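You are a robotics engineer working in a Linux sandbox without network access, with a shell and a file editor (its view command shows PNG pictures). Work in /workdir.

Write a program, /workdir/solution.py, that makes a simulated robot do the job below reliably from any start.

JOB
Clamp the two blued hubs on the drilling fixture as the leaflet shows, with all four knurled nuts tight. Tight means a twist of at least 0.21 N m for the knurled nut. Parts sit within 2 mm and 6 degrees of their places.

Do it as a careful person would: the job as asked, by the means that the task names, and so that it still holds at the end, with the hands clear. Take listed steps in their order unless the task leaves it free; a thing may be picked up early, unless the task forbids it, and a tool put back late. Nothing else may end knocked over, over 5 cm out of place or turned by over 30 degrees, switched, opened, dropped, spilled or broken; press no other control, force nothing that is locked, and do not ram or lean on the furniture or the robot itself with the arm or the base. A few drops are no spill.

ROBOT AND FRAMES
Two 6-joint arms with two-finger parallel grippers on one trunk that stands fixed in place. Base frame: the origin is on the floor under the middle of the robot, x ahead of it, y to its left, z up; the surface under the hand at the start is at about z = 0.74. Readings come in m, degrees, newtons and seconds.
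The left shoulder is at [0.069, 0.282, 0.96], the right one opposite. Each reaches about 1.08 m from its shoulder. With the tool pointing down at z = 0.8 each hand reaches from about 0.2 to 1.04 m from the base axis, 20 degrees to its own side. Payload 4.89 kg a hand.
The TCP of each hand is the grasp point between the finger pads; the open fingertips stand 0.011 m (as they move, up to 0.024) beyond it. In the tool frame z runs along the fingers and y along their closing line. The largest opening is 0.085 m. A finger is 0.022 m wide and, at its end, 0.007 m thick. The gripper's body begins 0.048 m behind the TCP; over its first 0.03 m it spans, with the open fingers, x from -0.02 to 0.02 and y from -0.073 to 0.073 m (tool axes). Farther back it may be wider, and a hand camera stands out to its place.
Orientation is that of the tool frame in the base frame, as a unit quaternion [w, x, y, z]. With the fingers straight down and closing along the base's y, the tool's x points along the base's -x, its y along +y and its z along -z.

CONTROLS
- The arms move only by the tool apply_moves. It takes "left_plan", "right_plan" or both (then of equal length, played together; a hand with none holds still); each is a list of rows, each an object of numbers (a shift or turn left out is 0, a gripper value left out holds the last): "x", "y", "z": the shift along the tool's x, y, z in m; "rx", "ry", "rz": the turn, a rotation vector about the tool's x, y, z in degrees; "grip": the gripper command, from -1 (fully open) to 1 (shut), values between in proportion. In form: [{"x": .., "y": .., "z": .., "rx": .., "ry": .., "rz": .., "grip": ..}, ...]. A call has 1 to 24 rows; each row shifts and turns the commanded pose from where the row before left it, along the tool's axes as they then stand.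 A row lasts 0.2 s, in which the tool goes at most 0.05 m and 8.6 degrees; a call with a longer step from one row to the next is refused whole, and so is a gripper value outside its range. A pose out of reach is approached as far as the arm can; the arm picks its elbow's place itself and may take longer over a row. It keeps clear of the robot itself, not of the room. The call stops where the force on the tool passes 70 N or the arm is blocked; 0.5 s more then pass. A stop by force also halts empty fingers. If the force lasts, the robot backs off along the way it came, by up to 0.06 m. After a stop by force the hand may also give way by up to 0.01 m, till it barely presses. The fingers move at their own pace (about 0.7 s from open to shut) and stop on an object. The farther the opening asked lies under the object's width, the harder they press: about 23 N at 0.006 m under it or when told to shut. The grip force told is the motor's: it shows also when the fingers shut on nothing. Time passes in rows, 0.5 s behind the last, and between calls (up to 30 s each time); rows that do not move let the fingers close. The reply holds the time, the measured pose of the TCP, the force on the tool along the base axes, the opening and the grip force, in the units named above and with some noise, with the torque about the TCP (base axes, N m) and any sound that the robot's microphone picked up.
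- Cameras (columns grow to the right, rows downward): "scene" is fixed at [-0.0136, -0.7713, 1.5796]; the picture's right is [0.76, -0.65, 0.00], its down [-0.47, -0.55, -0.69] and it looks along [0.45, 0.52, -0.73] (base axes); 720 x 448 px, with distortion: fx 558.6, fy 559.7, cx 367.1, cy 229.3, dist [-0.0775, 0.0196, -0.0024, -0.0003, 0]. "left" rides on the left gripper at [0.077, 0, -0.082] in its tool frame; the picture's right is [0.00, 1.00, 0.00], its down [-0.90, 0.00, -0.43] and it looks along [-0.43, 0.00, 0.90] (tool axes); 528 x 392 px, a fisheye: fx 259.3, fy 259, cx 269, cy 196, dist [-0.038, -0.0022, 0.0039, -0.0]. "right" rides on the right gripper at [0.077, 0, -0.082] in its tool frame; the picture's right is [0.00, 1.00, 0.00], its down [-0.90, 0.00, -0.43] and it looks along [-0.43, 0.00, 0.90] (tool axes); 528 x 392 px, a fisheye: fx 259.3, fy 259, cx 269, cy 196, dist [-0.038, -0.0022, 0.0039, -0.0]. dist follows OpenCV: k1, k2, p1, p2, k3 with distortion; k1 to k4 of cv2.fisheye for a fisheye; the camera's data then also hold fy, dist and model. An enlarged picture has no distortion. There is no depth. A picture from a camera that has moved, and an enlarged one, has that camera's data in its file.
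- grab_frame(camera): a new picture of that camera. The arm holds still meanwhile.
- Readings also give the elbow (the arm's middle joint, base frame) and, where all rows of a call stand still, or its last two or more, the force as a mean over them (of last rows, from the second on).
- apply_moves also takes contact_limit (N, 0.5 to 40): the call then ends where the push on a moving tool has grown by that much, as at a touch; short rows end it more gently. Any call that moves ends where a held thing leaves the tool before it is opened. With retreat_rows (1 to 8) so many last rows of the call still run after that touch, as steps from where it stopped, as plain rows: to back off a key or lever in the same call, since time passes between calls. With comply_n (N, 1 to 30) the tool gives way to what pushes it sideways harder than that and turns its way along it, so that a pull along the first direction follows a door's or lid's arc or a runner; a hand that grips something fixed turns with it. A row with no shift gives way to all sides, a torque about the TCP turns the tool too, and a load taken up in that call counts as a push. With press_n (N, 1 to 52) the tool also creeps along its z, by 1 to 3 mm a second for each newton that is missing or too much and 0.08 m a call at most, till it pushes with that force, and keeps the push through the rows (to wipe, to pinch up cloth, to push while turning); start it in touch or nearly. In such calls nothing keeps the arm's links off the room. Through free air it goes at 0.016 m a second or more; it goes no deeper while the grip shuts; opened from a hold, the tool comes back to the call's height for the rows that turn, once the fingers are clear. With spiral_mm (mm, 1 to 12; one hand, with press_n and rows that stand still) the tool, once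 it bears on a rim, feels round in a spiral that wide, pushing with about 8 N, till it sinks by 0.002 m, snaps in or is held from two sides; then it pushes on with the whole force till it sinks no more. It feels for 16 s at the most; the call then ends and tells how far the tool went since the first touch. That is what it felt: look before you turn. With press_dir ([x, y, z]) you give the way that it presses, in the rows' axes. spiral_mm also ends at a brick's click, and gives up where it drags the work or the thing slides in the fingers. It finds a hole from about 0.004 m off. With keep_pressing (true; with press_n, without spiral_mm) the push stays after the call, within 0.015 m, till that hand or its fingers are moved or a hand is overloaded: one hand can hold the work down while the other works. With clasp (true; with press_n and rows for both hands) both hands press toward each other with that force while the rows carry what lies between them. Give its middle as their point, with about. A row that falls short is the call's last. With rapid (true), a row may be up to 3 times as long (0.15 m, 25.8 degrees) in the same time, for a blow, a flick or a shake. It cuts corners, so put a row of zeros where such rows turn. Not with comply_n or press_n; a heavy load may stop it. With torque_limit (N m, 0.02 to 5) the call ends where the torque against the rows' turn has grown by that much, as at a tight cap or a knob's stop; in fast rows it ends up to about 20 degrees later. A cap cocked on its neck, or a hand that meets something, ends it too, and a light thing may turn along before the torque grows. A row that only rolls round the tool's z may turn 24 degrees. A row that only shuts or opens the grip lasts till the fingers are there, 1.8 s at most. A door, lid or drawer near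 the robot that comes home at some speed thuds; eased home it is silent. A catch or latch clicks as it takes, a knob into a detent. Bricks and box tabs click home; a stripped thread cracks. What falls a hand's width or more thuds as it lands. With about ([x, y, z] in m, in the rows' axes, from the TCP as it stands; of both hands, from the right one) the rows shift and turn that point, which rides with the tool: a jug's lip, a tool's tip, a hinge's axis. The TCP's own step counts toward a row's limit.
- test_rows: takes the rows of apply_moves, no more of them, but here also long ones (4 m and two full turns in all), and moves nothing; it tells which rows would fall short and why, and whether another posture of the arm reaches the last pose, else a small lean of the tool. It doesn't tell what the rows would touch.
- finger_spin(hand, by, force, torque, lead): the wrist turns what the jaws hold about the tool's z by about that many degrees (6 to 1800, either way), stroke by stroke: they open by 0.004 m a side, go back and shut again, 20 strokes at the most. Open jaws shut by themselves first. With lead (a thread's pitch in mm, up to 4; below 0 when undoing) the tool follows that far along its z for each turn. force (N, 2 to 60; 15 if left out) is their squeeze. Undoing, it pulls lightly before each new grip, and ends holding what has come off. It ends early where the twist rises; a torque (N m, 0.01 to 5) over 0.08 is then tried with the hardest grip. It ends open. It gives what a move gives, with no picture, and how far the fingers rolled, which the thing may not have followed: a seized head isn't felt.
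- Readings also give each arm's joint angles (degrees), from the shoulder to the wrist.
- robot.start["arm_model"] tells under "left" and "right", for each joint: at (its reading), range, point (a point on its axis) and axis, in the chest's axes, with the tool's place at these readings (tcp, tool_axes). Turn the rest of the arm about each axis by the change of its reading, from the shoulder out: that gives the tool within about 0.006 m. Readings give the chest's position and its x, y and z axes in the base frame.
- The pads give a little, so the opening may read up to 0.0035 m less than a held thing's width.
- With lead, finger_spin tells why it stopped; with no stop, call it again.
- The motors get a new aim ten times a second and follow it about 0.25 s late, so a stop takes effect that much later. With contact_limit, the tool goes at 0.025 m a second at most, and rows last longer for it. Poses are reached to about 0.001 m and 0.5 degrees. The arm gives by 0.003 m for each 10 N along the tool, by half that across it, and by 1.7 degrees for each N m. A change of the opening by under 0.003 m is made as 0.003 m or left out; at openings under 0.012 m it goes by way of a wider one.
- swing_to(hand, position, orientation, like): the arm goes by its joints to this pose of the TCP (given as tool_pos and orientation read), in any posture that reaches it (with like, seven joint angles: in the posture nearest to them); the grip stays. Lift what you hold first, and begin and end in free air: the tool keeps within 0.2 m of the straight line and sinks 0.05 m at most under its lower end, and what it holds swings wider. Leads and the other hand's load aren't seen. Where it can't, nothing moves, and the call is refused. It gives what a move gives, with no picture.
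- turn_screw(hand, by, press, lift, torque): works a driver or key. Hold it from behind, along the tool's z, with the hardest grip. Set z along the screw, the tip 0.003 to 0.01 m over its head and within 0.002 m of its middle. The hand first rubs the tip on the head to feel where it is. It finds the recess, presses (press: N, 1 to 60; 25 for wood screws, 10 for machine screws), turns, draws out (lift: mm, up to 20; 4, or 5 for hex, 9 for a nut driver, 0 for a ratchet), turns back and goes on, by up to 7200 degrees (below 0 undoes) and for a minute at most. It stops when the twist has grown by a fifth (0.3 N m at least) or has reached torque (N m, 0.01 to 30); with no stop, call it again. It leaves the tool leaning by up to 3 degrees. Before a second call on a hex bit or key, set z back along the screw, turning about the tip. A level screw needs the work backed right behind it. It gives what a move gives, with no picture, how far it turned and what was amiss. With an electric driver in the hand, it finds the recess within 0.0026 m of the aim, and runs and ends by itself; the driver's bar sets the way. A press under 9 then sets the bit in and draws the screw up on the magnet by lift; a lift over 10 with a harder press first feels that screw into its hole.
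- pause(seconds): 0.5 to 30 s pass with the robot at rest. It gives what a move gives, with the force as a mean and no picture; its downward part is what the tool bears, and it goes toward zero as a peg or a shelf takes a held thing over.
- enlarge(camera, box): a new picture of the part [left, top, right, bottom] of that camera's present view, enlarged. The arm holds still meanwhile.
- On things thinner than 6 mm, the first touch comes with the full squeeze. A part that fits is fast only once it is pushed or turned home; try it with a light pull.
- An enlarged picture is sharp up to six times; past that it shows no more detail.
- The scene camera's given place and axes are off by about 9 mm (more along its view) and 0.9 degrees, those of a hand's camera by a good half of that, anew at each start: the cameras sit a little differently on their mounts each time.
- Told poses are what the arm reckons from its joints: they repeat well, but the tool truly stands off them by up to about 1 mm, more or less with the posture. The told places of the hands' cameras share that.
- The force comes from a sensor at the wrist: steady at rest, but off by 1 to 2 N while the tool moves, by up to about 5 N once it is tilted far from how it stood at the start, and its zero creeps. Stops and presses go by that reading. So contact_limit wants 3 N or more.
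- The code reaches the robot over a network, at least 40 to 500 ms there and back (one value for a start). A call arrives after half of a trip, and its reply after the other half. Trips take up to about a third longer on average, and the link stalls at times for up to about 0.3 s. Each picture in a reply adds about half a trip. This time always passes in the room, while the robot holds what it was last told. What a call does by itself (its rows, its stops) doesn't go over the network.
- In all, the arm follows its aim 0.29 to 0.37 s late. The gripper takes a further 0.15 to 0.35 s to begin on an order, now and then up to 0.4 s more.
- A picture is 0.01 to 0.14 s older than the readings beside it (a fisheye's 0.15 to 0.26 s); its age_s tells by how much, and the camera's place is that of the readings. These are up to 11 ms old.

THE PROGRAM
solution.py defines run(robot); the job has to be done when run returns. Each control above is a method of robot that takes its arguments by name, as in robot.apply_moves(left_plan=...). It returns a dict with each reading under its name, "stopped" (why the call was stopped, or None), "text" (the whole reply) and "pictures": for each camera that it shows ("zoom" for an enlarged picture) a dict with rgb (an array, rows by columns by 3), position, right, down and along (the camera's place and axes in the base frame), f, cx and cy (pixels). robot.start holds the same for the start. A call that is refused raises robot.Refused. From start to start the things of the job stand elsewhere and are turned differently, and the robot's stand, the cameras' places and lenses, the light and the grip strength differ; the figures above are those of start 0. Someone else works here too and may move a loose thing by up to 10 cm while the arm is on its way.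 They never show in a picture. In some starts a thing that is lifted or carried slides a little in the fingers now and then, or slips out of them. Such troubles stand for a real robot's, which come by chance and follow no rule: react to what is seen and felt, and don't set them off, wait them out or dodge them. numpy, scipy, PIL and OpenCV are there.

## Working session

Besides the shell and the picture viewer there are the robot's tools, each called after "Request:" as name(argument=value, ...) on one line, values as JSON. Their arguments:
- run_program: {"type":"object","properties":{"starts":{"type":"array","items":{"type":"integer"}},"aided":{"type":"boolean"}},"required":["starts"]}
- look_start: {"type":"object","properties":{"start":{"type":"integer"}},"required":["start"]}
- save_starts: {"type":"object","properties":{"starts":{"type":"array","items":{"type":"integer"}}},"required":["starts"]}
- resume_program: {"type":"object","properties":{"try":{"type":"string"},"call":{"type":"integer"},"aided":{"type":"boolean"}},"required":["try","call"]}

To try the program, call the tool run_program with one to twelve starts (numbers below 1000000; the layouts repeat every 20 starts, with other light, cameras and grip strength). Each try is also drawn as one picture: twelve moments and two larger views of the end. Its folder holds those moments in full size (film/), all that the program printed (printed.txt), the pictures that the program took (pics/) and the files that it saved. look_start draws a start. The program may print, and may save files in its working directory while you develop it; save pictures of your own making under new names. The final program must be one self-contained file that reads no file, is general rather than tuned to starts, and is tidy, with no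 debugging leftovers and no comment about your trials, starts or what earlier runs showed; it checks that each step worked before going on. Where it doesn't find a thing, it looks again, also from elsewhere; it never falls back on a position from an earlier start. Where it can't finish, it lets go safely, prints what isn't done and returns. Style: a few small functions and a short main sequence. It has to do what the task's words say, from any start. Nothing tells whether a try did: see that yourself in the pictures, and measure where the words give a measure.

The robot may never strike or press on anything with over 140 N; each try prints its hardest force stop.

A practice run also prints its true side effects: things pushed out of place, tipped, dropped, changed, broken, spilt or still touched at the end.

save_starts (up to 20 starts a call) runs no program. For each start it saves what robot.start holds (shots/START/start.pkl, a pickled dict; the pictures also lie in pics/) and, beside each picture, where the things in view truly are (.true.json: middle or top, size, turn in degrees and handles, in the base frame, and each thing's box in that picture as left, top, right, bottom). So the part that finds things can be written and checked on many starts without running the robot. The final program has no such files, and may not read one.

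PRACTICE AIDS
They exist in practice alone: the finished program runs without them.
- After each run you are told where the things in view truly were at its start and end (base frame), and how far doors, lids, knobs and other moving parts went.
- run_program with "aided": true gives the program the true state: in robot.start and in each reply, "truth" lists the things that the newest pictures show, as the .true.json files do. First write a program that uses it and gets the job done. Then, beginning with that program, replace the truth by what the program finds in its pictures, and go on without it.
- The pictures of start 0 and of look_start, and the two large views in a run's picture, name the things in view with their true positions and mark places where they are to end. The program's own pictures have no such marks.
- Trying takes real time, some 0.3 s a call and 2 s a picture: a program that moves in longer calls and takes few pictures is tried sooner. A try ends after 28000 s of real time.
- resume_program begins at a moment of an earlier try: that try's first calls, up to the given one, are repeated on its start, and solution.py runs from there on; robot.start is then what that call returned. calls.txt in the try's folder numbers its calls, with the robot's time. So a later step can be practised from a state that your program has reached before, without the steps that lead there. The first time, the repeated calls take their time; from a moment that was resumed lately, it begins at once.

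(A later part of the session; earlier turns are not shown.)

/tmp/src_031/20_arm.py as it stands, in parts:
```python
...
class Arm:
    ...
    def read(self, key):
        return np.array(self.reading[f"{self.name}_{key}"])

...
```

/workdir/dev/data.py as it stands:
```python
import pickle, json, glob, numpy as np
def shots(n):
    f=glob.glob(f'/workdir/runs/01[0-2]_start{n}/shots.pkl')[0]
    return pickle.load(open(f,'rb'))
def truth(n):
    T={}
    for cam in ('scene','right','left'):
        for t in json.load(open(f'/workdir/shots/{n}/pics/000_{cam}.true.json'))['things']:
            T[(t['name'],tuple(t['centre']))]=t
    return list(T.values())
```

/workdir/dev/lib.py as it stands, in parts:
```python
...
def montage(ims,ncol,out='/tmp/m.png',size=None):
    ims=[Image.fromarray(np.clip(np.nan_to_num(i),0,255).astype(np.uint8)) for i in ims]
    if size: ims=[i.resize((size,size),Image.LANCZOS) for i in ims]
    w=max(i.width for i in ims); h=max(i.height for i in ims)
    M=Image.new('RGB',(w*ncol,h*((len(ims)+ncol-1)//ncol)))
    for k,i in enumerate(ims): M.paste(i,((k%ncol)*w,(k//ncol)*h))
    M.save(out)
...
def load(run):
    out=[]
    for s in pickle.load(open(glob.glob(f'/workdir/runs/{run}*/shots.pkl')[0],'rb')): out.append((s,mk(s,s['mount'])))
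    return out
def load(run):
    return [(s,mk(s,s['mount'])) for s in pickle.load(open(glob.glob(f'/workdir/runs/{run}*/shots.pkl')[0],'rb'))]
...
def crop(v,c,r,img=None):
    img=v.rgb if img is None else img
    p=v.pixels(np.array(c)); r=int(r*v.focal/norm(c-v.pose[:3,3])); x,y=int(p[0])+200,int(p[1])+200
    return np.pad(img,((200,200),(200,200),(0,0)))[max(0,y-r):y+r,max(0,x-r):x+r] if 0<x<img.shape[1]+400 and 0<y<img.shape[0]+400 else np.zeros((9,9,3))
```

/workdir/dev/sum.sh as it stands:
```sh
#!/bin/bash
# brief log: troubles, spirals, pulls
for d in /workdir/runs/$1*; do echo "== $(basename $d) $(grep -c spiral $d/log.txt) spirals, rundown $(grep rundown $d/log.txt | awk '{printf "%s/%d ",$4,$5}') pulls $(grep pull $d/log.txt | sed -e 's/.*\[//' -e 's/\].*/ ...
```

```bash
cd /workdir; dev/sum.sh 031; tail -22 runs/031_start116/log.txt | cut -c1-260
```

```text
== 031_start112 2 spirals, rundown 6/120 6/121 6/105 6/119  pulls 12:25 11:25 1:28 15:26  t=1140 real=1754 MB=350 2 2 4 4 4 4 Both hubs are clamped and all four nuts are tight.
146 #28 TROUBLE the nest ring does not sit in its place
182 #35 hunt [498.9 -16.7 756.0] ([495.9, -15.9, 774.5], 0.84, 0, 11)
== 031_start113 0 spirals, rundown 6/111 6/116 6/122 6/106  pulls 1:28 2:30 36:25 1:31  t=1113 real=1618 MB=352 2 2 4 4 4 4 Both hubs are clamped and all four nuts are tight.
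446 #70 TROUBLE the strap is not where it was
== 031_start114 2 spirals, rundown 6/114 6/122 6/106 6/117  pulls 1:31 1:32 1:31 1:26  t=1193 real=1816 MB=342 2 2 4 4 4 4 Both hubs are clamped and all four nuts are tight.
148 #30   at [480.8 195.7 807.3] 49.30 0.10 from [464.3 301.1 740.0]  (stopped in row 8 (left hand): the held thing left the tool)
148 #30 TROUBLE  (stopped in row 8 (left hand): the held thing left the tool)
179 #34 hunt [474.4 255.0 756.0] ([474.5, 255.7, 756.0], 0.98, 0, 0)
309 #52   at [600.3 -9.6 827.3] 9.60 0.10 from [593.6 7.0 740.0]  (stopped in row 4 (right hand): the held thing left the tool)
309 #52 TROUBLE  (stopped in row 4 (right hand): the held thing left the tool)
356 #59 hunt [596.8 5.1 765.0] ([597.1, 5.4, 765.0], 0.9, 0, 0)
496 #77   at [579.1 -400.6 799.5] 16.50 0.10 from [640.6 -474.4 740.0]  (stopped in row 7 (right hand): the held thing left the tool)
496 #77 TROUBLE  (stopped in row 7 (right hand): the held thing left the tool)
525 #81 hunt [613.2 -439.0 746.0] ([613.7, -438.9, 746.0], 0.83, 0, 0)
== 031_start115 2 spirals, rundown 6/128 6/120 6/107 6/126  pulls 1:25 1:24 1:35 15:24  t=1168 real=1748 MB=352 2 2 4 4 4 4 Both hubs are clamped and all four nuts are tight.
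== 031_start116 2 spirals, rundown  pulls  t=208 real=311 MB=356 2 2 4 4 4 4 Not done: 1 nest ring(s) to put in place, 2 hub(s) to put in place, 4 heel post(s) to put 
175 #33 TROUBLE the nest ring does not sit in its place
208 #40 hunt [490.2 -62.9 756.0] ([489.9, -62.2, 768.0], 0.72, 0, 0)
== 031_start117 1 spirals, rundown 6/128 6/106 6/107 6/103  pulls 1:25 1:31 1:30 1:24  t=1269 real=1710 MB=382 2 2 4 4 4 4 Both hubs are clamped and all four nuts are tight.
140 #26 TROUBLE the nest ring is not where it was
558 #77 TROUBLE the washer is not in the fingers
661 #92 TROUBLE the washer is not in the fingers
690 #96 hunt [563.0 166.5 768.5] ([563.0, 166.4, 767.5], 0.92, 0, 0)
702 #98 TROUBLE the washer is not in the fingers
730 #102 hunt [563.0 162.2 768.5] ([563.0, 162.1, 767.5], 0.94, 0, 0)
744 #104 TROUBLE the washer is not in the fingers
773 #108 hunt [566.1 163.4 768.5] ([566.2, 163.4, 768.5], 0.94, 0, 0)
== 031_start118 1 spirals, rundown 6/128 6/134 6/118 6/117 0/-151 0/-84 0/-129  pulls 18:25 10:27 6:26 39:-3 39:10 39:14 28:25  t=1454 real=2566 MB=353 2 2 4 4 4 4 Both hubs are clamped and all four nuts are tight.
448 #66 TROUBLE the strap is not where it was
== 031_start119 2 spirals, rundown 6/106 6/108 6/118 6/126  pulls 1:34 1:30 2:29 1:25  t=1154 real=1716 MB=357 2 2 4 4 4 4 Both hubs are clamped and all four nuts are tight.
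180 #33 TROUBLE the hub has moved
262 #44   at [595.5 111.2 870.9] 9.10 0.00 from [625.3 102.0 740.0]  (stopped in row 5 (left hand): the held thing left the tool)
262 #44 TROUBLE  (stopped in row 5 (left hand): the held thing left the tool)
308 #51 hunt [625.6 105.0 765.0] ([624.9, 104.9, 765.0], 0.85, 0, 0)
850 #109   at [452.8 341.8 909.8] 21.70 0.00 from [448.6 559.5 740.0]  (stopped in row 18 (left hand): the held thing left the tool)
850 #109 TROUBLE  (stopped in row 18 (left hand): the held thing left the tool)
881 #113 hunt [512.8 382.5 748.5] ([513.1, 382.4, 748.5], 0.82, 0, 0)
129 #28 confirm [0.5 -0.3] 0.93
129 #28 plan nest ring left [0.449 0.510] 8.18 58.00 0 0 [0.494 -0.065] True
136 #30 look [0.4 0.0] [0.4 0.0] 0.00 0.84
136 #30 take None [-0.0 -0.1 -0.1] 58.00 [-0.8 -0.3 1.0]
149 #31   fit [-0.0 -0.3 -0.0 -0.0 0.0] 0.87
149 #31   fit [0.3 -0.1 -0.6 -0.1 0.0] 0.89
149 #31   fit [0.3 -0.1 -0.6 -0.1 -0.0] 0.89
149 #31 lower [0.6 0.4] True [-0.3 -0.3 8.2] [-2.0 0.5 -3.6]
149 #31 spiral {'stopped': 'stopped in row 2 (left hand): it sank and bears again, or is held from two sides; the commanded pose is now the measured one', 'time_s': 158.5, 'the left tool went since the first touch': [-0.0015, 0.0004, -0.0033], 'stopped in row 
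160 #32   fit [0.0 -0.1 -0.0 -0.0 -0.0] 0.31
160 #32   fit [1.2 0.1 -1.9 0.3 -0.0] 0.41
160 #32   fit [1.9 0.0 -2.0 -5.5 -0.0] 0.51
160 #32 lower [-0.1 0.5] True [-0.1 -0.6 9.6] [-0.4 -0.1 -2.9]
160 #32 spiral {'stopped': 'stopped in row 2 (left hand): it sank and bears again, or is held from two sides; the commanded pose is now the measured one', 'time_s': 172.2, 'the left tool went since the first touch': [-0.0007, 0.0, -0.0062], 'stopped in row 2 (
175 #33 confirm [-4.4 1.7] 0.65
175 #33 TROUBLE the nest ring does not sit in its place
190 #36 confirm [-5.7 0.9] 0.72
190 #36 confirm [-4.8 1.8] 0.82
190 #36 confirm [-3.7 3.1] 0.84
194 #37   around ('nest ring', [490.0, -63.0, 756.0], 0.92)
208 #40 hunt [490.2 -62.9 756.0] ([489.9, -62.2, 768.0], 0.72, 0, 0)
208 #40 real 311.66 cpu 23.26 MB 356.94 (-1, -1) (-1, -1)
```

```bash
cd /workdir && grep -A9 "plan nest ring" runs/031_start112/log.txt | head -32 | sed -e "s/{'stopped': 'stopped in row 2.*'the .* tool went since the first touch'://" | cut -c1-150; for d in runs/025* runs/031*; do awk '/plan /{k=$4} / lower /{ if(k=="nest") print FILENAME, $0}' $d/log.txt; done | sed -e 's/runs\///' -e 's/\/log.txt//' | awk '{print}' | cut -c1-100 | awk '{z=$0; sub(/.*True \[/,"",z); split(z,a," "); if (a[3]+0>1.5) print; else n++} END{print n, "ok"}'
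```

```text
103 #24 plan nest ring left [0.314 -0.018] 4.96 58.00 0 0 [0.494 -0.015] True
118 #26 look [0.3 0.1] [0.3 0.1] 0.00 0.85
118 #26 take None [-0.4 0.4 -0.7] 57.60 [-0.9 -0.6 0.3]
126 #27   fit [0.0 -0.3 -0.0 -0.0 0.0] 0.84
126 #27   fit [0.6 -0.3 -0.7 0.1 -0.0] 0.87
126 #27   fit [0.6 -0.3 -0.8 0.1 0.0] 0.87
126 #27 lower [0.2 0.7] True [1.5 -1.1 6.4] [1.9 -3.2 -2.0]
126 #27 spiral  [0.0014, -0.001, -0.0024], 'stopped in row 2 (left hand)': 'it sank and bears again, or is held from two sides; the commanded pose is 
146 #28 confirm [4.7 -2.3] 0.57
146 #28 TROUBLE the nest ring does not sit in its place
--
182 #35 plan nest ring left [0.493 -0.014] 12.36 58.00 -15 0 [0.494 0.115] True
192 #37 look [0.3 0.5] [0.3 0.5] 0.00 0.85
192 #37 take None [-0.0 0.1 0.3] 57.60 [0.1 0.7 0.7]
199 #38   fit [-0.0 -0.2 -0.0 -0.0 0.0] 0.79
199 #38   fit [0.6 -0.0 -0.9 0.3 -0.0] 0.84
199 #38   fit [0.9 0.0 0.0 2.5 0.0] 0.63
199 #38 lower [-0.2 0.3] True [0.2 -0.6 -0.2] [0.3 -0.1 -1.9]
207 #39 confirm [-0.4 -0.2] 0.89
207 #39 plan nest ring left [0.463 0.533] 6.71 58.00 0 0 [0.494 -0.015] True
214 #41 look [0.4 0.1] [0.4 0.1] -0.00 0.85
214 #41 take None [-0.5 -0.1 -0.3] 57.60 [0.3 0.1 0.4]
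229 #42   fit [0.0 -0.1 -0.0 -0.0 -0.0] 0.84
229 #42   fit [0.5 -0.1 -0.6 0.0 0.0] 0.87
229 #42   fit [0.5 -0.1 -0.6 0.0 -0.0] 0.87
229 #42 lower [0.2 -0.4] True [0.4 -0.3 -0.1] [0.2 -0.3 -1.8]
238 #43 confirm [0.5 -0.3] 0.88
238 #43 plan hub right [0.450 -0.110] 3.09 32.00 0 0 [0.494 -0.015] True
253 #45 look [0.2 -0.2] [0.2 -0.2] 0.00 0.92
025_start102 144 #27 lower [0.4 -0.0] True [-0.4 0.4 10.0] [-2.4 0.3 -4.2]
025_start102 174 #31 lower [0.6 -0.2] True [0.2 0.1 9.9] [-1.0 -0.8 -3.5]
025_start106 167 #34 lower [0.3 -0.3] True [-1.6 0.6 5.1] [-3.8 1.7 -2.6]
025_start106 180 #35 lower [-0.1 0.1] True [-1.7 0.7 5.8] [-4.2 1.5 -1.3]
025_start107 130 #27 lower [0.6 0.4] True [-0.8 -0.6 6.6] [-2.6 -0.8 -3.4]
025_start108 188 #34 lower [0.5 0.1] True [0.0 0.3 8.8] [-0.8 -0.2 -2.3]
025_start111 159 #31 lower [0.3 0.2] True [0.0 0.4 10.6] [-0.7 0.1 -1.4]
025_start111 172 #32 lower [0.1 -0.1] True [-0.2 0.3 7.3] [-0.7 0.4 -1.6]
025_start111 190 #33 lower [0.3 0.3] True [0.0 0.1 5.8] [-0.5 0.1 -1.5]
031_start112 126 #27 lower [0.2 0.7] True [1.5 -1.1 6.4] [1.9 -3.2 -2.0]
031_start114 201 #37 lower [0.4 -0.3] True [-0.6 0.5 8.0] [-2.3 1.9 -3.6]
031_start115 139 #27 lower [0.4 0.2] True [-0.9 0.0 7.7] [-2.6 -0.6 -2.7]
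031_start115 188 #32 lower [-0.1 0.8] True [-1.3 -0.4 5.7] [-2.7 -1.9 -1.2]
031_start116 149 #31 lower [0.6 0.4] True [-0.3 -0.3 8.2] [-2.0 0.5 -3.6]
031_start116 160 #32 lower [-0.1 0.5] True [-0.1 -0.6 9.6] [-0.4 -0.1 -2.9]
031_start119 157 #31 lower [0.9 0.4] True [0.6 -0.2 9.4] [-0.8 -1.4 -2.0]
30 ok
```

```bash
cd /workdir && grep -E "pull|rundown|confirm" runs/031_start118/log.txt | tail -22 | cut -c1-330; grep -B7 -A1 "washer is not in the fingers" runs/031_start117/log.txt | grep -v around | cut -c1-130 | head -50
```

```text
660 #95 confirm [0.1 0.1] 0.72
660 #95 rundown 6 128.29 stopped in row 16 (left hand): the torque grew by the amount asked; the commanded pose is 
751 #99 confirm [0.6 -0.1] 0.76
751 #99 rundown 6 134.67 stopped in row 16 (left hand): the torque grew by the amount asked; the commanded pose is 
859 #103 confirm [-0.2 -0.1] 0.77
859 #103 rundown 6 118.41 stopped in row 16 (right hand): the torque grew by the amount asked; the commanded pose is
961 #107 confirm [0.6 -0.3] 0.74
961 #107 rundown 6 117.78 stopped in row 15 (left hand): the torque grew by the amount asked; the commanded pose is 
961 #107 pull [15.0 12.0 9.0 7.0 -1.0 5.0 11.0 20.0 19.0 17.0 16.0 8.0 8.0 0.0 4.0 -3.0 12.0 25.0] 20.10
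1080 #108 confirm [0.1 0.0] 0.79
1080 #108 pull [14.0 17.0 12.0 9.0 6.0 1.0 -3.0 12.0 23.0 27.0] 20.90
1112 #109 confirm [0.3 0.2] 0.75
1112 #109 pull [10.0 4.0 1.0 9.0 20.0 26.0] 20.60
1138 #110 confirm [0.4 0.2] 0.69
1138 #110 pull [13.0 8.0 11.0 8.0 5.0 3.0 -6.0 10.0 12.0 13.0 13.0 12.0 15.0 10.0 11.0 7.0 3.0 2.0 11.0 15.0 15.0 15.0 11.0 10.0 12.0 7.0 4.0 0.0 0.0 11.0 15.0 15.0 11.0 13.0 14.0 -1.0 7.0 3.0 -3.0] 21.00
1138 #110 rundown 0 -151.70 stopped in row 4 (left hand): the torque grew by the amount asked; the commanded pose is n
1138 #110 pull [13.0 17.0 18.0 21.0 11.0 11.0 9.0 7.0 3.0 5.0 -9.0 10.0 18.0 20.0 12.0 17.0 9.0 12.0 10.0 4.0 -1.0 1.0 15.0 19.0 16.0 15.0 13.0 11.0 8.0 6.0 1.0 -5.0 9.0 12.0 16.0 16.0 13.0 11.0 10.0] 21.90
1138 #110 rundown 0 -84.12 stopped in row 6 (left hand): the torque grew by the amount asked; the commanded pose is n
1138 #110 pull [7.0 3.0 -3.0 10.0 17.0 17.0 15.0 13.0 14.0 10.0 7.0 8.0 -2.0 -5.0 15.0 19.0 19.0 12.0 15.0 13.0 10.0 8.0 1.0 -2.0 -2.0 16.0 18.0 16.0 15.0 13.0 16.0 6.0 7.0 1.0 -5.0 14.0 19.0 18.0 14.0] 21.00
1138 #110 rundown 0 -129.98 stopped in row 5 (left hand): the torque grew by the amount asked; the commanded pose is n
1138 #110 pull [16.0 11.0 9.0 7.0 -3.0 5.0 20.0 21.0 22.0 19.0 15.0 16.0 14.0 8.0 2.0 2.0 15.0 22.0 20.0 19.0 16.0 15.0 11.0 7.0 6.0 3.0 16.0 25.0] 19.80
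1454 #111 confirm [0.3 0.3] 0.84
536 #74   fit [1.4 -0.2 -2.8 0.9 0.3] 0.59
536 #74 lower [-0.6 -0.1] True [-1.2 -0.1 13.5] [0.3 -0.7 -0.1]
536 #74 spiral {'stopped': 'stopped in row 2 (left hand): it sank and bears again, or is held from two sides; the commanded pose i
548 #75 confirm [-0.4 0.1] 0.75
548 #75 plan washer left [0.566 0.165] 8.69 23.00 0 0 [0.552 -0.036] True
558 #77 look [0.0 -0.1] [0.0 -0.1] -0.00 0.78
558 #77 take None [-0.9 -1.2 -4.0] 12.90 [0.6 -0.1 7.1]
558 #77 TROUBLE the washer is not in the fingers
--
643 #89   fit [0.6 0.3 -1.6 0.4 0.0] 0.80
643 #89   fit [0.6 0.3 -1.6 0.4 0.0] 0.80
643 #89 lower [0.3 -0.0] False [0.4 -0.0 0.1] [-0.7 0.5 4.9]
652 #90 confirm [0.2 -0.0] 0.89
652 #90 plan washer left [0.565 0.168] 17.26 23.00 0 0 [0.436 -0.166] True
661 #92 look [-0.3 0.0] [-0.3 0.0] 0.00 0.86
661 #92 take None [-0.1 0.8 -2.3] 14.00 [0.0 1.0 7.2]
661 #92 TROUBLE the washer is not in the fingers
690 #96 hunt [563.0 166.5 768.5] ([563.0, 166.4, 767.5], 0.92, 0, 0)
690 #96 plan washer left [0.563 0.166] 19.83 23.00 15 0 [0.436 -0.166] True
702 #98 look [-0.3 0.4] [-0.3 0.4] 0.00 0.63
702 #98 take None [-0.3 -0.1 -3.5] 12.90 [0.8 2.9 8.2]
702 #98 TROUBLE the washer is not in the fingers
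730 #102 hunt [563.0 162.2 768.5] ([563.0, 162.1, 767.5], 0.94, 0, 0)
730 #102 plan washer left [0.563 0.162] 22.93 23.00 -15 0 [0.436 -0.166] True
744 #104 look [-0.1 -0.3] [-0.1 -0.3] 0.00 0.77
744 #104 take None [-0.8 0.6 -3.6] 9.70 [-1.2 1.2 8.9]
744 #104 TROUBLE the washer is not in the fingers
```

```bash
cd /workdir && grep -l finger_spin runs/*/calls.txt | head; ls dev; for f in $(grep -l finger_spin runs/*/calls.txt | head -4); do echo $f; grep finger_spin $f | cut -c1-260 | tail -4; done; grep -h "pull" runs/031_start11[2357]/log.txt | awk 'NF>8' | cut -c1-260; for d in runs/025* runs/031*; do awk '/plan /{k=$4} / lower /{n[k]++} / spiral /{s[k]++} END{for(k in n) print k,n[k],s[k]+0}' $d/log.txt; done | awk '{n[$1]+=$2; s[$1]+=$3} END{for(k in n) print k,n[k],s[k]}'
```

```text
runs/015_start0/calls.txt
runs/016_start0/calls.txt
runs/017_start0/calls.txt
runs/018_start0/calls.txt
runs/022_start28/calls.txt
runs/022_start30/calls.txt
runs/022_start41/calls.txt
runs/022_start42/calls.txt
runs/023_start42/calls.txt
runs/024_start42/calls.txt
base.py
build.sh
cal.pkl
data.py
lib.py
mont.py
sum.sh
tail.py
vis.py
runs/015_start0/calls.txt
80 233.9 s finger_spin
81 296.8 s finger_spin
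82 335.0 s finger_spin
83 353.3 s finger_spin
runs/016_start0/calls.txt
83 201.0 s finger_spin
85 253.6 s finger_spin
runs/017_start0/calls.txt
119 278.8 s finger_spin
runs/018_start0/calls.txt
393 731.4 s finger_spin
437 868.7 s finger_spin
946 #115 pull [20.0 22.0 18.0 18.0 10.0 18.0 16.0 8.0 3.0 3.0 14.0 25.0] 25.10
1056 #116 pull [19.0 17.0 18.0 14.0 13.0 13.0 11.0 6.0 6.0 13.0 25.0] 25.90
1102 #118 pull [7.0 3.0 13.0 19.0 19.0 22.0 22.0 21.0 17.0 16.0 11.0 4.0 4.0 16.0 26.0] 25.20
1035 #109 pull [22.0 23.0 18.0 19.0 12.0 18.0 14.0 12.0 12.0 1.0 10.0 16.0 22.0 23.0 21.0 17.0 17.0 16.0 13.0 13.0 7.0 3.0 15.0 20.0 23.0 23.0 21.0 18.0 17.0 15.0 13.0 7.0 2.0 13.0 19.0 25.0] 27.10
1126 #111 pull [-4.0 8.0 17.0 21.0 21.0 20.0 16.0 12.0 13.0 8.0 4.0 -6.0 7.0 17.0 24.0] 30.10
washer 68 0
hub 38 1
strap 69 11
knurled 67 1
nest 46 16
heel 76 7
```

```bash
cd /workdir && for r in 022_start42 022_start41 023_start42 024_start42 026_start106 027_start106 028_start106; do echo "== $r"; ls runs/$r | tr '\n' ' '; echo; cat runs/$r/log.txt runs/$r/printed.txt 2>/dev/null | grep -iE "spin|pull|twist|torque|tight" | tail -7 | cut -c1-420; done
```

```text
== 022_start42
calls.txt film film.png log.txt pics printed.txt shots.pkl solution.py 
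139 #28 spin None 90.00 []
139 #28 Traceback (most recent call last): |   File "solution.py", line 1211, in run |     _run(robot) |     ~~~~^^^^^^^ |   File "solution.py", line 1246, in _run |     job = Job(robot); job.explore(); job.install(NUT, job.places(NUT,58,80.5)) |                                      ~~~~~~~~~~~^^^^^^^^^^^^^^^^^^^^^^^^^^^^^^ |   File "solution.py", line 1165, in install |     self.tighten(plan.place) |     ~~~~~~~~~~~
  File "solution.py", line 1243, in _tight
== 022_start41
calls.txt film film.png log.txt pics printed.txt shots.pkl solution.py 
143 #28 spin None 90.00 []
143 #28 Traceback (most recent call last): |   File "solution.py", line 1211, in run |     _run(robot) |     ~~~~^^^^^^^ |   File "solution.py", line 1246, in _run |     job = Job(robot); job.explore(); job.install(NUT, job.places(NUT,58,80.5)) |                                      ~~~~~~~~~~~^^^^^^^^^^^^^^^^^^^^^^^^^^^^^^ |   File "solution.py", line 1165, in install |     self.tighten(plan.place) |     ~~~~~~~~~~~
  File "solution.py", line 1243, in _tight
== 023_start42
calls.txt film film.png log.txt pics printed.txt solution.py 
== 024_start42
calls.txt film film.png log.txt pics printed.txt solution.py 
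the twist at the wrist rose to the torque asked for 0.0 []
the twist at the wrist rose to the torque asked for 0.0 []
the twist at the wrist rose to the torque asked for 0.0 []
== 026_start106
calls.txt film film.png log.txt pics printed.txt shots.pkl solution.py 
== 027_start106
calls.txt film film.png log.txt pics printed.txt shots.pkl solution.py 
== 028_start106
calls.txt film film.png log.txt pics printed.txt shots.pkl solution.py 
```

```bash
cd /workdir && for r in 024_start42 026_start106 027_start106 028_start106; do echo "== $r"; cat runs/$r/log.txt | tail -14 | cut -c1-330; done; sed -n '/^def _run/,$p' runs/028_start106/solution.py | cut -c1-200
```

```text
== 024_start42
174 0.06 22.0 0.0288 []
176 0.01 22.2 0.0288 []
178 0.07 21.4 0.0283 []
180 0.15 21.7 0.0283 []
zero -0.01 []
[0.04, 0.28, 0.32, 0.31, 0.22, 0.23, 0.22, 0.21, 0.16, 0.12, 0.15, 0.07, 0.09, 0.02, 0.08, 0.18, 0.28, 0.36, 0.26, 0.26, 0.26, 0.23, 0.22, 0.15, 0.15, 0.12, 0.08, 0.08, 0.02, 0.09, 0.18] []
zero 0.01 []
[0.01, 0.29, 0.34, 0.31, 0.23, 0.23, 0.21, 0.17, 0.12, 0.1, 0.08, 0.08, 0.06, 0.01, 0.08, 0.16, 0.27, 0.34, 0.27, 0.22, 0.24, 0.22, 0.22, 0.16, 0.14, 0.13, 0.08, 0.06, -0.01, 0.04, 0.12] []
zero -0.01 []
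[0.03, 0.31, 0.28, 0.3, 0.24, 0.26, 0.2, 0.19, 0.18, 0.12, 0.12, 0.11, 0.06, 0.01, 0.09, 0.2, 0.29, 0.35, 0.26, 0.28, 0.25, 0.22, 0.2, 0.2, 0.16, 0.12, 0.1, 0.08, 0.04, 0.08, 0.16] []
the twist at the wrist rose to the torque asked for 0.0 []
the twist at the wrist rose to the torque asked for 0.0 []
the twist at the wrist rose to the torque asked for 0.0 []
fast []
== 026_start106
328 #50   fit [0.2 -0.6 0.6 -0.7 0.0] 0.71
328 #50 lower [0.1 0.3] True [-0.3 0.0 0.2] [-0.7 1.9 0.2]
336 #51 confirm [-0.0 0.0] 0.64
336 #51 mark left (16, [('washer', -137.0, 0.811)])
336 #51 T 2 23.30 2 2 3 4 2 4 3 3 2 1 2 2 4 3 4 3 3 2 5 3 4 5 6 5 6 5 7 8 7 8 7 9 10 11 14 12 14 16 19 19 22 19 26 24 25 24 22 22 20 19 16 14 15 12 9 5 12 14 23 31 29 29 24 20 20 20 20 16 16 14 10 11 3 12 18 24 29 24 27 27 22 19 20 17 14 15 14 11 4 4
336 #51 O 8 8 8 8 8 8 8 8 8 8 8 8 8 8 8 8 8 8 8 8 8 8 8 8 8 8 8 8 8 8 8 8 8 8 8 8 8 8 8 8 8 8 8 8 8 8 12 12 12 12 12 12 12 12 8 8 3 3 3 3 8 8 8 12 12 12 12 12 12 12 12 8 8 3 3 3 8 8 8 12 12 12 12 12 12 12 12 8 8 8
336 #51 F -1 0 -1 -1 -1 0 -1 -2 -1 -1 -1 -1 -1 -1 0 0 -1 0 0 0 0 0 0 -1 -1 -1 -1 0 -1 -1 0 -1 0 0 -1 -1 -1 0 0 0 0 0 -1 -1 -1 -1 -1 0 -1 0 -1 0 -1 -1 -1 -1 0 -1 -1 0 -1 -1 -1 0 -1 -2 -1 -1 -1 -1 0 0 0 -1 0 -1 -1 -3 -5 -4 -5 -4 -1 -1 -1 -2 0 0 -2 -2
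336 #51 yaw (16, [('washer', -138.0, 0.81)])
336 #51 T -2 21.60 -14 -12 -11 -9 -9 -4 2 -6 -13 -16 -27 -22 -24 -15 -23 -19 -20 -15 -14 -15 -12 -12 -9 -9 -8 -7 -4 0 -6 -6 -5 -6 -5 -5 -4 -3 -4 -1 -3 -5 -3 -3 -3 -2 -4 -3 -3 -2 -1 -1 -3 -2 -4 -1 -3 -4 -2 -4 -3 -3
336 #51 O 12 12 12 12 12 8 8 3 3 3 3 3 3 3 3 3 3 3 3 3 3 3 3 3 3 3 3 3 3 3 3 3 3 3 3 3 3 3 3 3 3 3 3 3 3 3 3 3 3 3 3 3 3 3 3 3 3 3 3 3
336 #51 F -1 -1 0 0 0 -3 -3 -3 -3 -4 -1 -1 -1 -1 -1 -1 -1 0 -1 -1 -1 -1 -1 -1 0 -1 -1 0 0 -1 0 -1 -1 0 0 -1 -1 -1 -1 0 -1 -1 -1 -1 -1 -1 -1 -1 -1 -1 -1 -1 -1 -1 -1 -1 -1 0 -1 -1
336 #51 yaw (16, [('washer', -138.0, 0.811)])
336 #51 Traceback (most recent call last): |   File "solution.py", line 1341, in run |     _run(robot) |     ~~~~^^^^^^^ |   File "solution.py", line 1368, in _run |     for kind,x,h in STEPS: job.install(kind, job.places(kind,x,h)[:1]) |                            ~~~~~~~~~~~^^^^^^^^^^^^^^^^^^^^^^^^^^^^^^^^ |   File "solution.p
336 #51 real 1219.73 cpu 25.81 MB 342.48 (-1, -1) (-1, -1)
== 027_start106
0 #0 O 12 12 12 12 12 8 8 8 3 3 3 3 3 3 3 3 3 3 3 3 3 3 3 3 3 8 8 8 8 8 12 12 12 12 12 12 12 12 12 8 8 3 3 3 8 8 8 12 12 12
0 #0 T left [1.4 -0.2 -2.5] [1.0 0.3 1.3] 25 28 29 27 25 23 20 17 19 15 19 13 12 7 1 2 13 22 29 26 22 23 21 21 20 18 16 13 9 12 6 5 14 16 26 34 26 24 21 21 22 21 18 14 12 8 4 3 11 19
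0 #0 O 8 8 8 8 8 12 12 12 12 12 12 12 12 8 8 3 3 3 3 8 8 12 12 12 12 12 12 12 12 12 8 8 3 3 3 8 8 8 12 12 12 12 12 12 12 12 8 8 3 3
0 #0 T left [0.9 -0.0 -0.2] [0.6 0.2 -0.8] 14 9 9 7 8 9 5 1 8 10 13 14 15 12 14 17 18 17 17 17 24 19 22 19 20 19 16 16 11 9 7 3 9 12 19 25 19 22 22 19 20 18 18 16 12 12 8 8 1 11
0 #0 O 12 12 12 12 12 12 8 8 3 3 3 3 3 3 3 3 3 3 3 3 8 8 12 12 12 12 12 12 12 12 8 8 8 3 3 3 8 8 8 12 12 12 12 12 12 12 12 8 8 3
0 #0 T left [-0.2 -0.4 -0.0] [-0.3 0.7 0.9] 13 12 12 8 5 8 14 17 17 19 21 17 22 19 16 18 15 16 14 13 9 7 1 10 15
0 #0 O 12 12 12 12 8 8 3 3 3 8 8 8 12 12 12 12 12 12 12 12 12 8 8 3 3
0 #0 T left [0.0 -3.0 -0.1] [-0.6 1.7 -0.5] 24 26 21 24 18 20 18 15 11 11 9 9 7 3 15 17 22 25 25 18 20 19 16 16 15
0 #0 O 8 8 8 12 12 12 12 12 12 12 12 12 8 8 3 3 3 8 8 8 12 12 12 12 12
0 #0 T left [0.2 -0.2 -0.1] [-0.3 0.4 0.0] 10 1 2 11 20 29 27 25 23 21 14 19 17 16 15 12 7 5 1 10 20 26 25 25 22
0 #0 O 12 8 8 3 3 3 8 8 8 12 12 12 12 12 12 12 12 8 8 3 3 3 8 8 8
0 #0 T left [-0.5 -0.7 -0.4] [-1.1 4.3 0.5] 11 10 4 2 13 23 25 25 30 22 25 21 23 19 20 17 11 12 9 4 13 19 24 24 22
0 #0 O 12 12 8 8 3 3 3 8 8 8 12 12 12 12 12 12 12 12 8 8 3 3 3 8 8
0 #0 real 1966.02 cpu 3.01 MB 100.62 (-1, -1) (-1, -1)
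== 028_start106
0 #0 T 14 14 14 14 13 6 8 3 11 14 21 21 17 19 19 18 19 17 19 14 | 12 12 12 12 12 12 8 8 3 3 3 3 8 8 8 12 12 12 12 12
0 #0 stroke 23 False -45.73 None
0 #0 T 18 15 15 13 12 8 3 4 15 15 25 25 23 23 21 19 18 19 15 13 | 12 12 12 12 12 12 8 8 3 3 3 3 8 8 12 12 12 12 12 12
0 #0 stroke 23 False -45.49 None
0 #0 T 21 22 18 14 15 17 15 13 -2 1 10 17 19 19 26 24 18 18 16 16 | 12 12 12 12 12 12 12 12 8 8 3 3 3 3 8 8 8 12 12 12
0 #0 stroke 23 False -44.78 None
0 #0 T -1 13 21 25 25 19 22 19 20 21 18 16 12 13 12 10 4 12 21 21 | 8 3 3 3 8 8 12 12 12 12 12 12 12 12 12 8 8 3 3 3
0 #0 stroke 8 False -40.29 None
0 #0 T 15 13 13 7 6 12 15 18 22 24 21 20 11 19 13 15 17 11 15 11 | 12 12 12 8 8 8 3 3 3 8 8 8 12 12 12 12 12 12 12 12
0 #0 stroke 8 False -40.19 None
0 #0 T 21 18 14 13 12 11 8 0 13 19 28 25 29 25 23 21 23 22 17 13 | 12 12 12 12 12 12 8 8 3 3 3 8 8 8 12 12 12 12 12 12
0 #0 stroke 8 False -40.48 None
0 #0 T 25 22 24 20 18 17 10 12 9 2 13 20 28 30 25 23 23 22 21 18 | 12 12 12 12 12 12 12 12 8 8 3 3 3 8 8 12 12 12 12 12
0 #0 real 1307.50 cpu 1.59 MB 101.17 (-1, -1) (-1, -1)
def _run(robot):
    job = resumed(robot,(644.1,-49.4,.03),(644.6,-50.7,-.17))
    for a in job.arms: a.rise()
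    nuts=job.places(NUT,58,73.2)
    for nut,rate in zip([nuts[0],nuts[1],nuts[3]],(23,23,8)):
        arm=job.straddle(nut); tool=arm.aim
        for k in range(3):
            st=arm.act([NUT_SHUT]+[{"rz":rate}]*(120//rate),torque_limit=0.4); log('stroke',rate,bool(st),arm.posture(arm.aim)[1],arm.reading.get('sound'))
            sweep(arm,2,20); arm.move(tool)
        arm.rise()
```

```bash
cd /workdir && cat > /tmp/v.py <<'EOF'
exec(open('/workdir/dev/lib.py').read())
S=load('031_start117')
c=np.array([.565,.166,.768])
ims=[crop(S[i][1],c,0.045) for i in (75,76,77,90,91,93,97,103,109,110)]
montage(ims,5,size=260)
EOF
python3 /tmp/v.py; sed -n '/^744 #104 TROUBLE/,$p' runs/031_start117/log.txt | head -9 | cut -c1-150; grep -A3 "plan washer" runs/031_start117/log.txt | grep -E "plan|take" | cut -c1-100
```

```text
744 #104 TROUBLE the washer is not in the fingers
757 #105   around ('knurled nut', [435.0, 133.0, 748.0], 0.88) ('washer', [566.0, 163.0, 768.0], 0.94)
773 #108 hunt [566.1 163.4 768.5] ([566.2, 163.4, 768.5], 0.94, 0, 0)
773 #108 plan washer left [0.566 0.163] 25.80 23.00 0 0 [0.436 -0.166] True
784 #110 look [0.0 0.3] [0.0 0.3] -0.00 0.72
784 #110 take None [-0.0 -0.2 -0.1] 22.60 [-0.3 0.0 0.6]
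795 #111   fit [0.4 0.2 -0.0 0.0 0.0] 0.82
795 #111   fit [1.7 0.3 -1.9 1.1 -0.0] 0.83
795 #111   fit [1.7 0.3 -1.9 1.1 0.0] 0.83
548 #75 plan washer left [0.566 0.165] 8.69 23.00 0 0 [0.552 -0.036] True
558 #77 take None [-0.9 -1.2 -4.0] 12.90 [0.6 -0.1 7.1]
570 #78 plan washer left [0.571 0.117] 8.37 23.00 0 0 [0.552 -0.036] True
580 #80 take None [0.1 -0.2 0.5] 21.80 [0.9 -0.1 0.3]
598 #82 plan washer left [0.560 0.217] 8.76 23.00 0 0 [0.436 -0.036] True
606 #84 take None [0.1 -0.0 0.4] 21.80 [0.1 0.7 0.9]
625 #86 plan washer left [0.576 0.068] 9.24 23.00 0 0 [0.552 -0.166] True
634 #88 take None [-0.4 -0.4 -0.2] 21.80 [0.3 0.3 0.8]
652 #90 plan washer left [0.565 0.168] 17.26 23.00 0 0 [0.436 -0.166] True
661 #92 take None [-0.1 0.8 -2.3] 14.00 [0.0 1.0 7.2]
690 #96 plan washer left [0.563 0.166] 19.83 23.00 15 0 [0.436 -0.166] True
702 #98 take None [-0.3 -0.1 -3.5] 12.90 [0.8 2.9 8.2]
730 #102 plan washer left [0.563 0.162] 22.93 23.00 -15 0 [0.436 -0.166] True
744 #104 take None [-0.8 0.6 -3.6] 9.70 [-1.2 1.2 8.9]
773 #108 plan washer left [0.566 0.163] 25.80 23.00 0 0 [0.436 -0.166] True
784 #110 take None [-0.0 -0.2 -0.1] 22.60 [-0.3 0.0 0.6]
```

View /tmp/m.png

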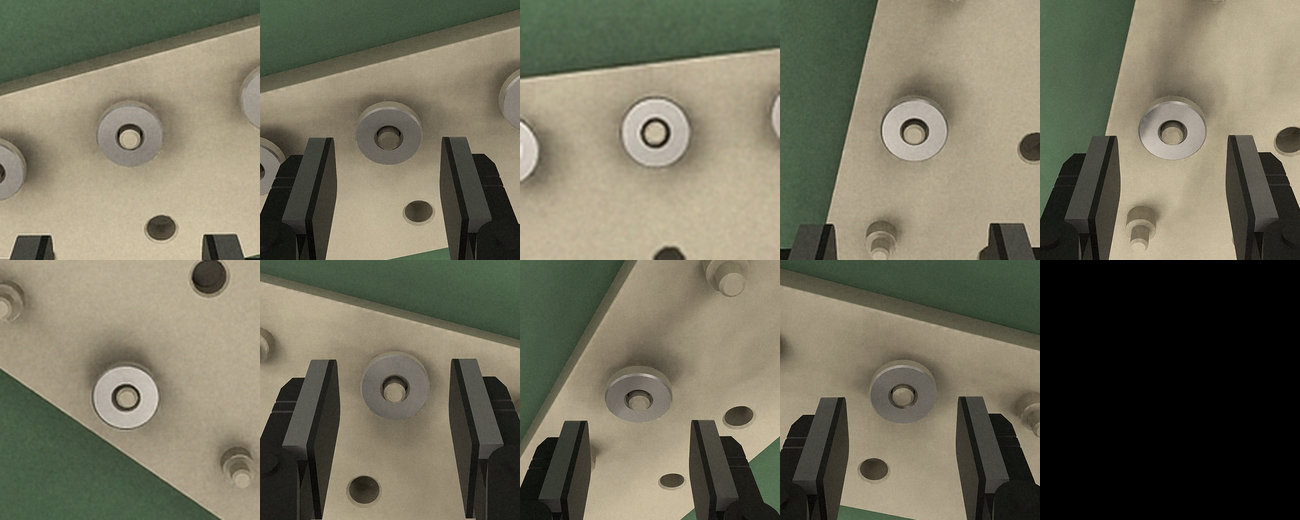

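```bash
cd /workdir && for d in runs/02[159]* runs/031*; do awk -v d=$(basename $d) '/plan /{k=$4; arm=$5; p=$0} / take /{ if(k=="washer") {sub(/.*take /,""); gsub(/[\[\]]/,""); print d,arm,$0}}' $d/log.txt 2>/dev/null; done > /tmp/w.txt; wc -l < /tmp/w.txt; awk '$7<20' /tmp/w.txt; awk '$7>=20{printf "%s:%s ", $7,$6}' /tmp/w.txt | cut -c1-1500; grep -n "^def fingertip" -A3 src/10_base.py
```

```text
100
029_start1 right a washer
029_start2 right None 0.6 -0.1 -0.1 14.40 0.4 0.3 1.2
029_start2 right a washer
029_start3 left None -0.1 1.2 -4.1 12.80 1.0 1.3 2.4
029_start3 left a washer
031_start117 left None -0.9 -1.2 -4.0 12.90 0.6 -0.1 7.1
031_start117 left None -0.1 0.8 -2.3 14.00 0.0 1.0 7.2
031_start117 left None -0.3 -0.1 -3.5 12.90 0.8 2.9 8.2
031_start117 left None -0.8 0.6 -3.6 9.70 -1.2 1.2 8.9
21.60:-0.5 22.70:-0.0 21.20:0.3 21.60:0.3 22.90:0.4 22.00:-0.4 22.00:-0.4 22.00:0.1 21.10:0.1 22.90:-0.1 22.30:0.4 21.10:-0.1 22.10:-0.1 21.20:-0.3 22.10:-0.4 21.20:-0.0 22.80:-0.3 22.80:-0.5 21.30:-0.4 21.30:0.3 21.10:-0.1 21.10:0.1 22.80:0.5 21.60:0.1 22.00:-0.3 22.90:-0.3 22.00:0.1 22.00:-0.2 21.20:-0.2 22.80:-0.1 22.00:-0.2 21.60:-0.0 22.10:-0.2 22.10:0.3 22.10:0.1 22.10:0.8 21.10:0.1 21.80:-0.2 22.80:0.4 21.80:-0.4 22.70:-0.2 21.60:-0.0 21.60:-0.2 21.60:-0.1 21.80:-0.1 21.80:0.5 21.80:-0.2 21.80:-0.3 22.00:0.4 22.70:-0.2 22.70:-0.2 22.00:-0.5 21.60:0.2 22.00:-0.3 22.00:0.1 22.30:0.5 22.00:-0.2 22.70:-0.2 22.70:-0.1 21.60:0.5 21.10:0.5 22.80:0.0 21.20:-0.3 21.60:0.5 21.10:0.4 21.10:0.5 21.10:0.6 21.10:0.1 21.60:-0.5 22.10:-0.2 22.80:-0.7 22.90:-0.3 21.20:0.1 22.90:0.2 21.20:-0.0 21.20:0.2 21.60:0.4 22.80:0.5 21.20:0.1 21.80:0.5 21.80:0.4 21.80:-0.2 22.60:-0.1 21.20:0.2 22.80:0.3 22.80:0.6 21.20:-0.1 22.00:0.2 22.00:-0.1 22.00:-0.6 22.00:-0.5 
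79:def fingertip(opening):
80-    """How far the fingertips stand beyond the TCP; they swing out as the jaws close."""
81-    return np.sqrt(0.0575 ** 2 - (opening / 2 - 0.0055) ** 2) - 0.033
82-
```

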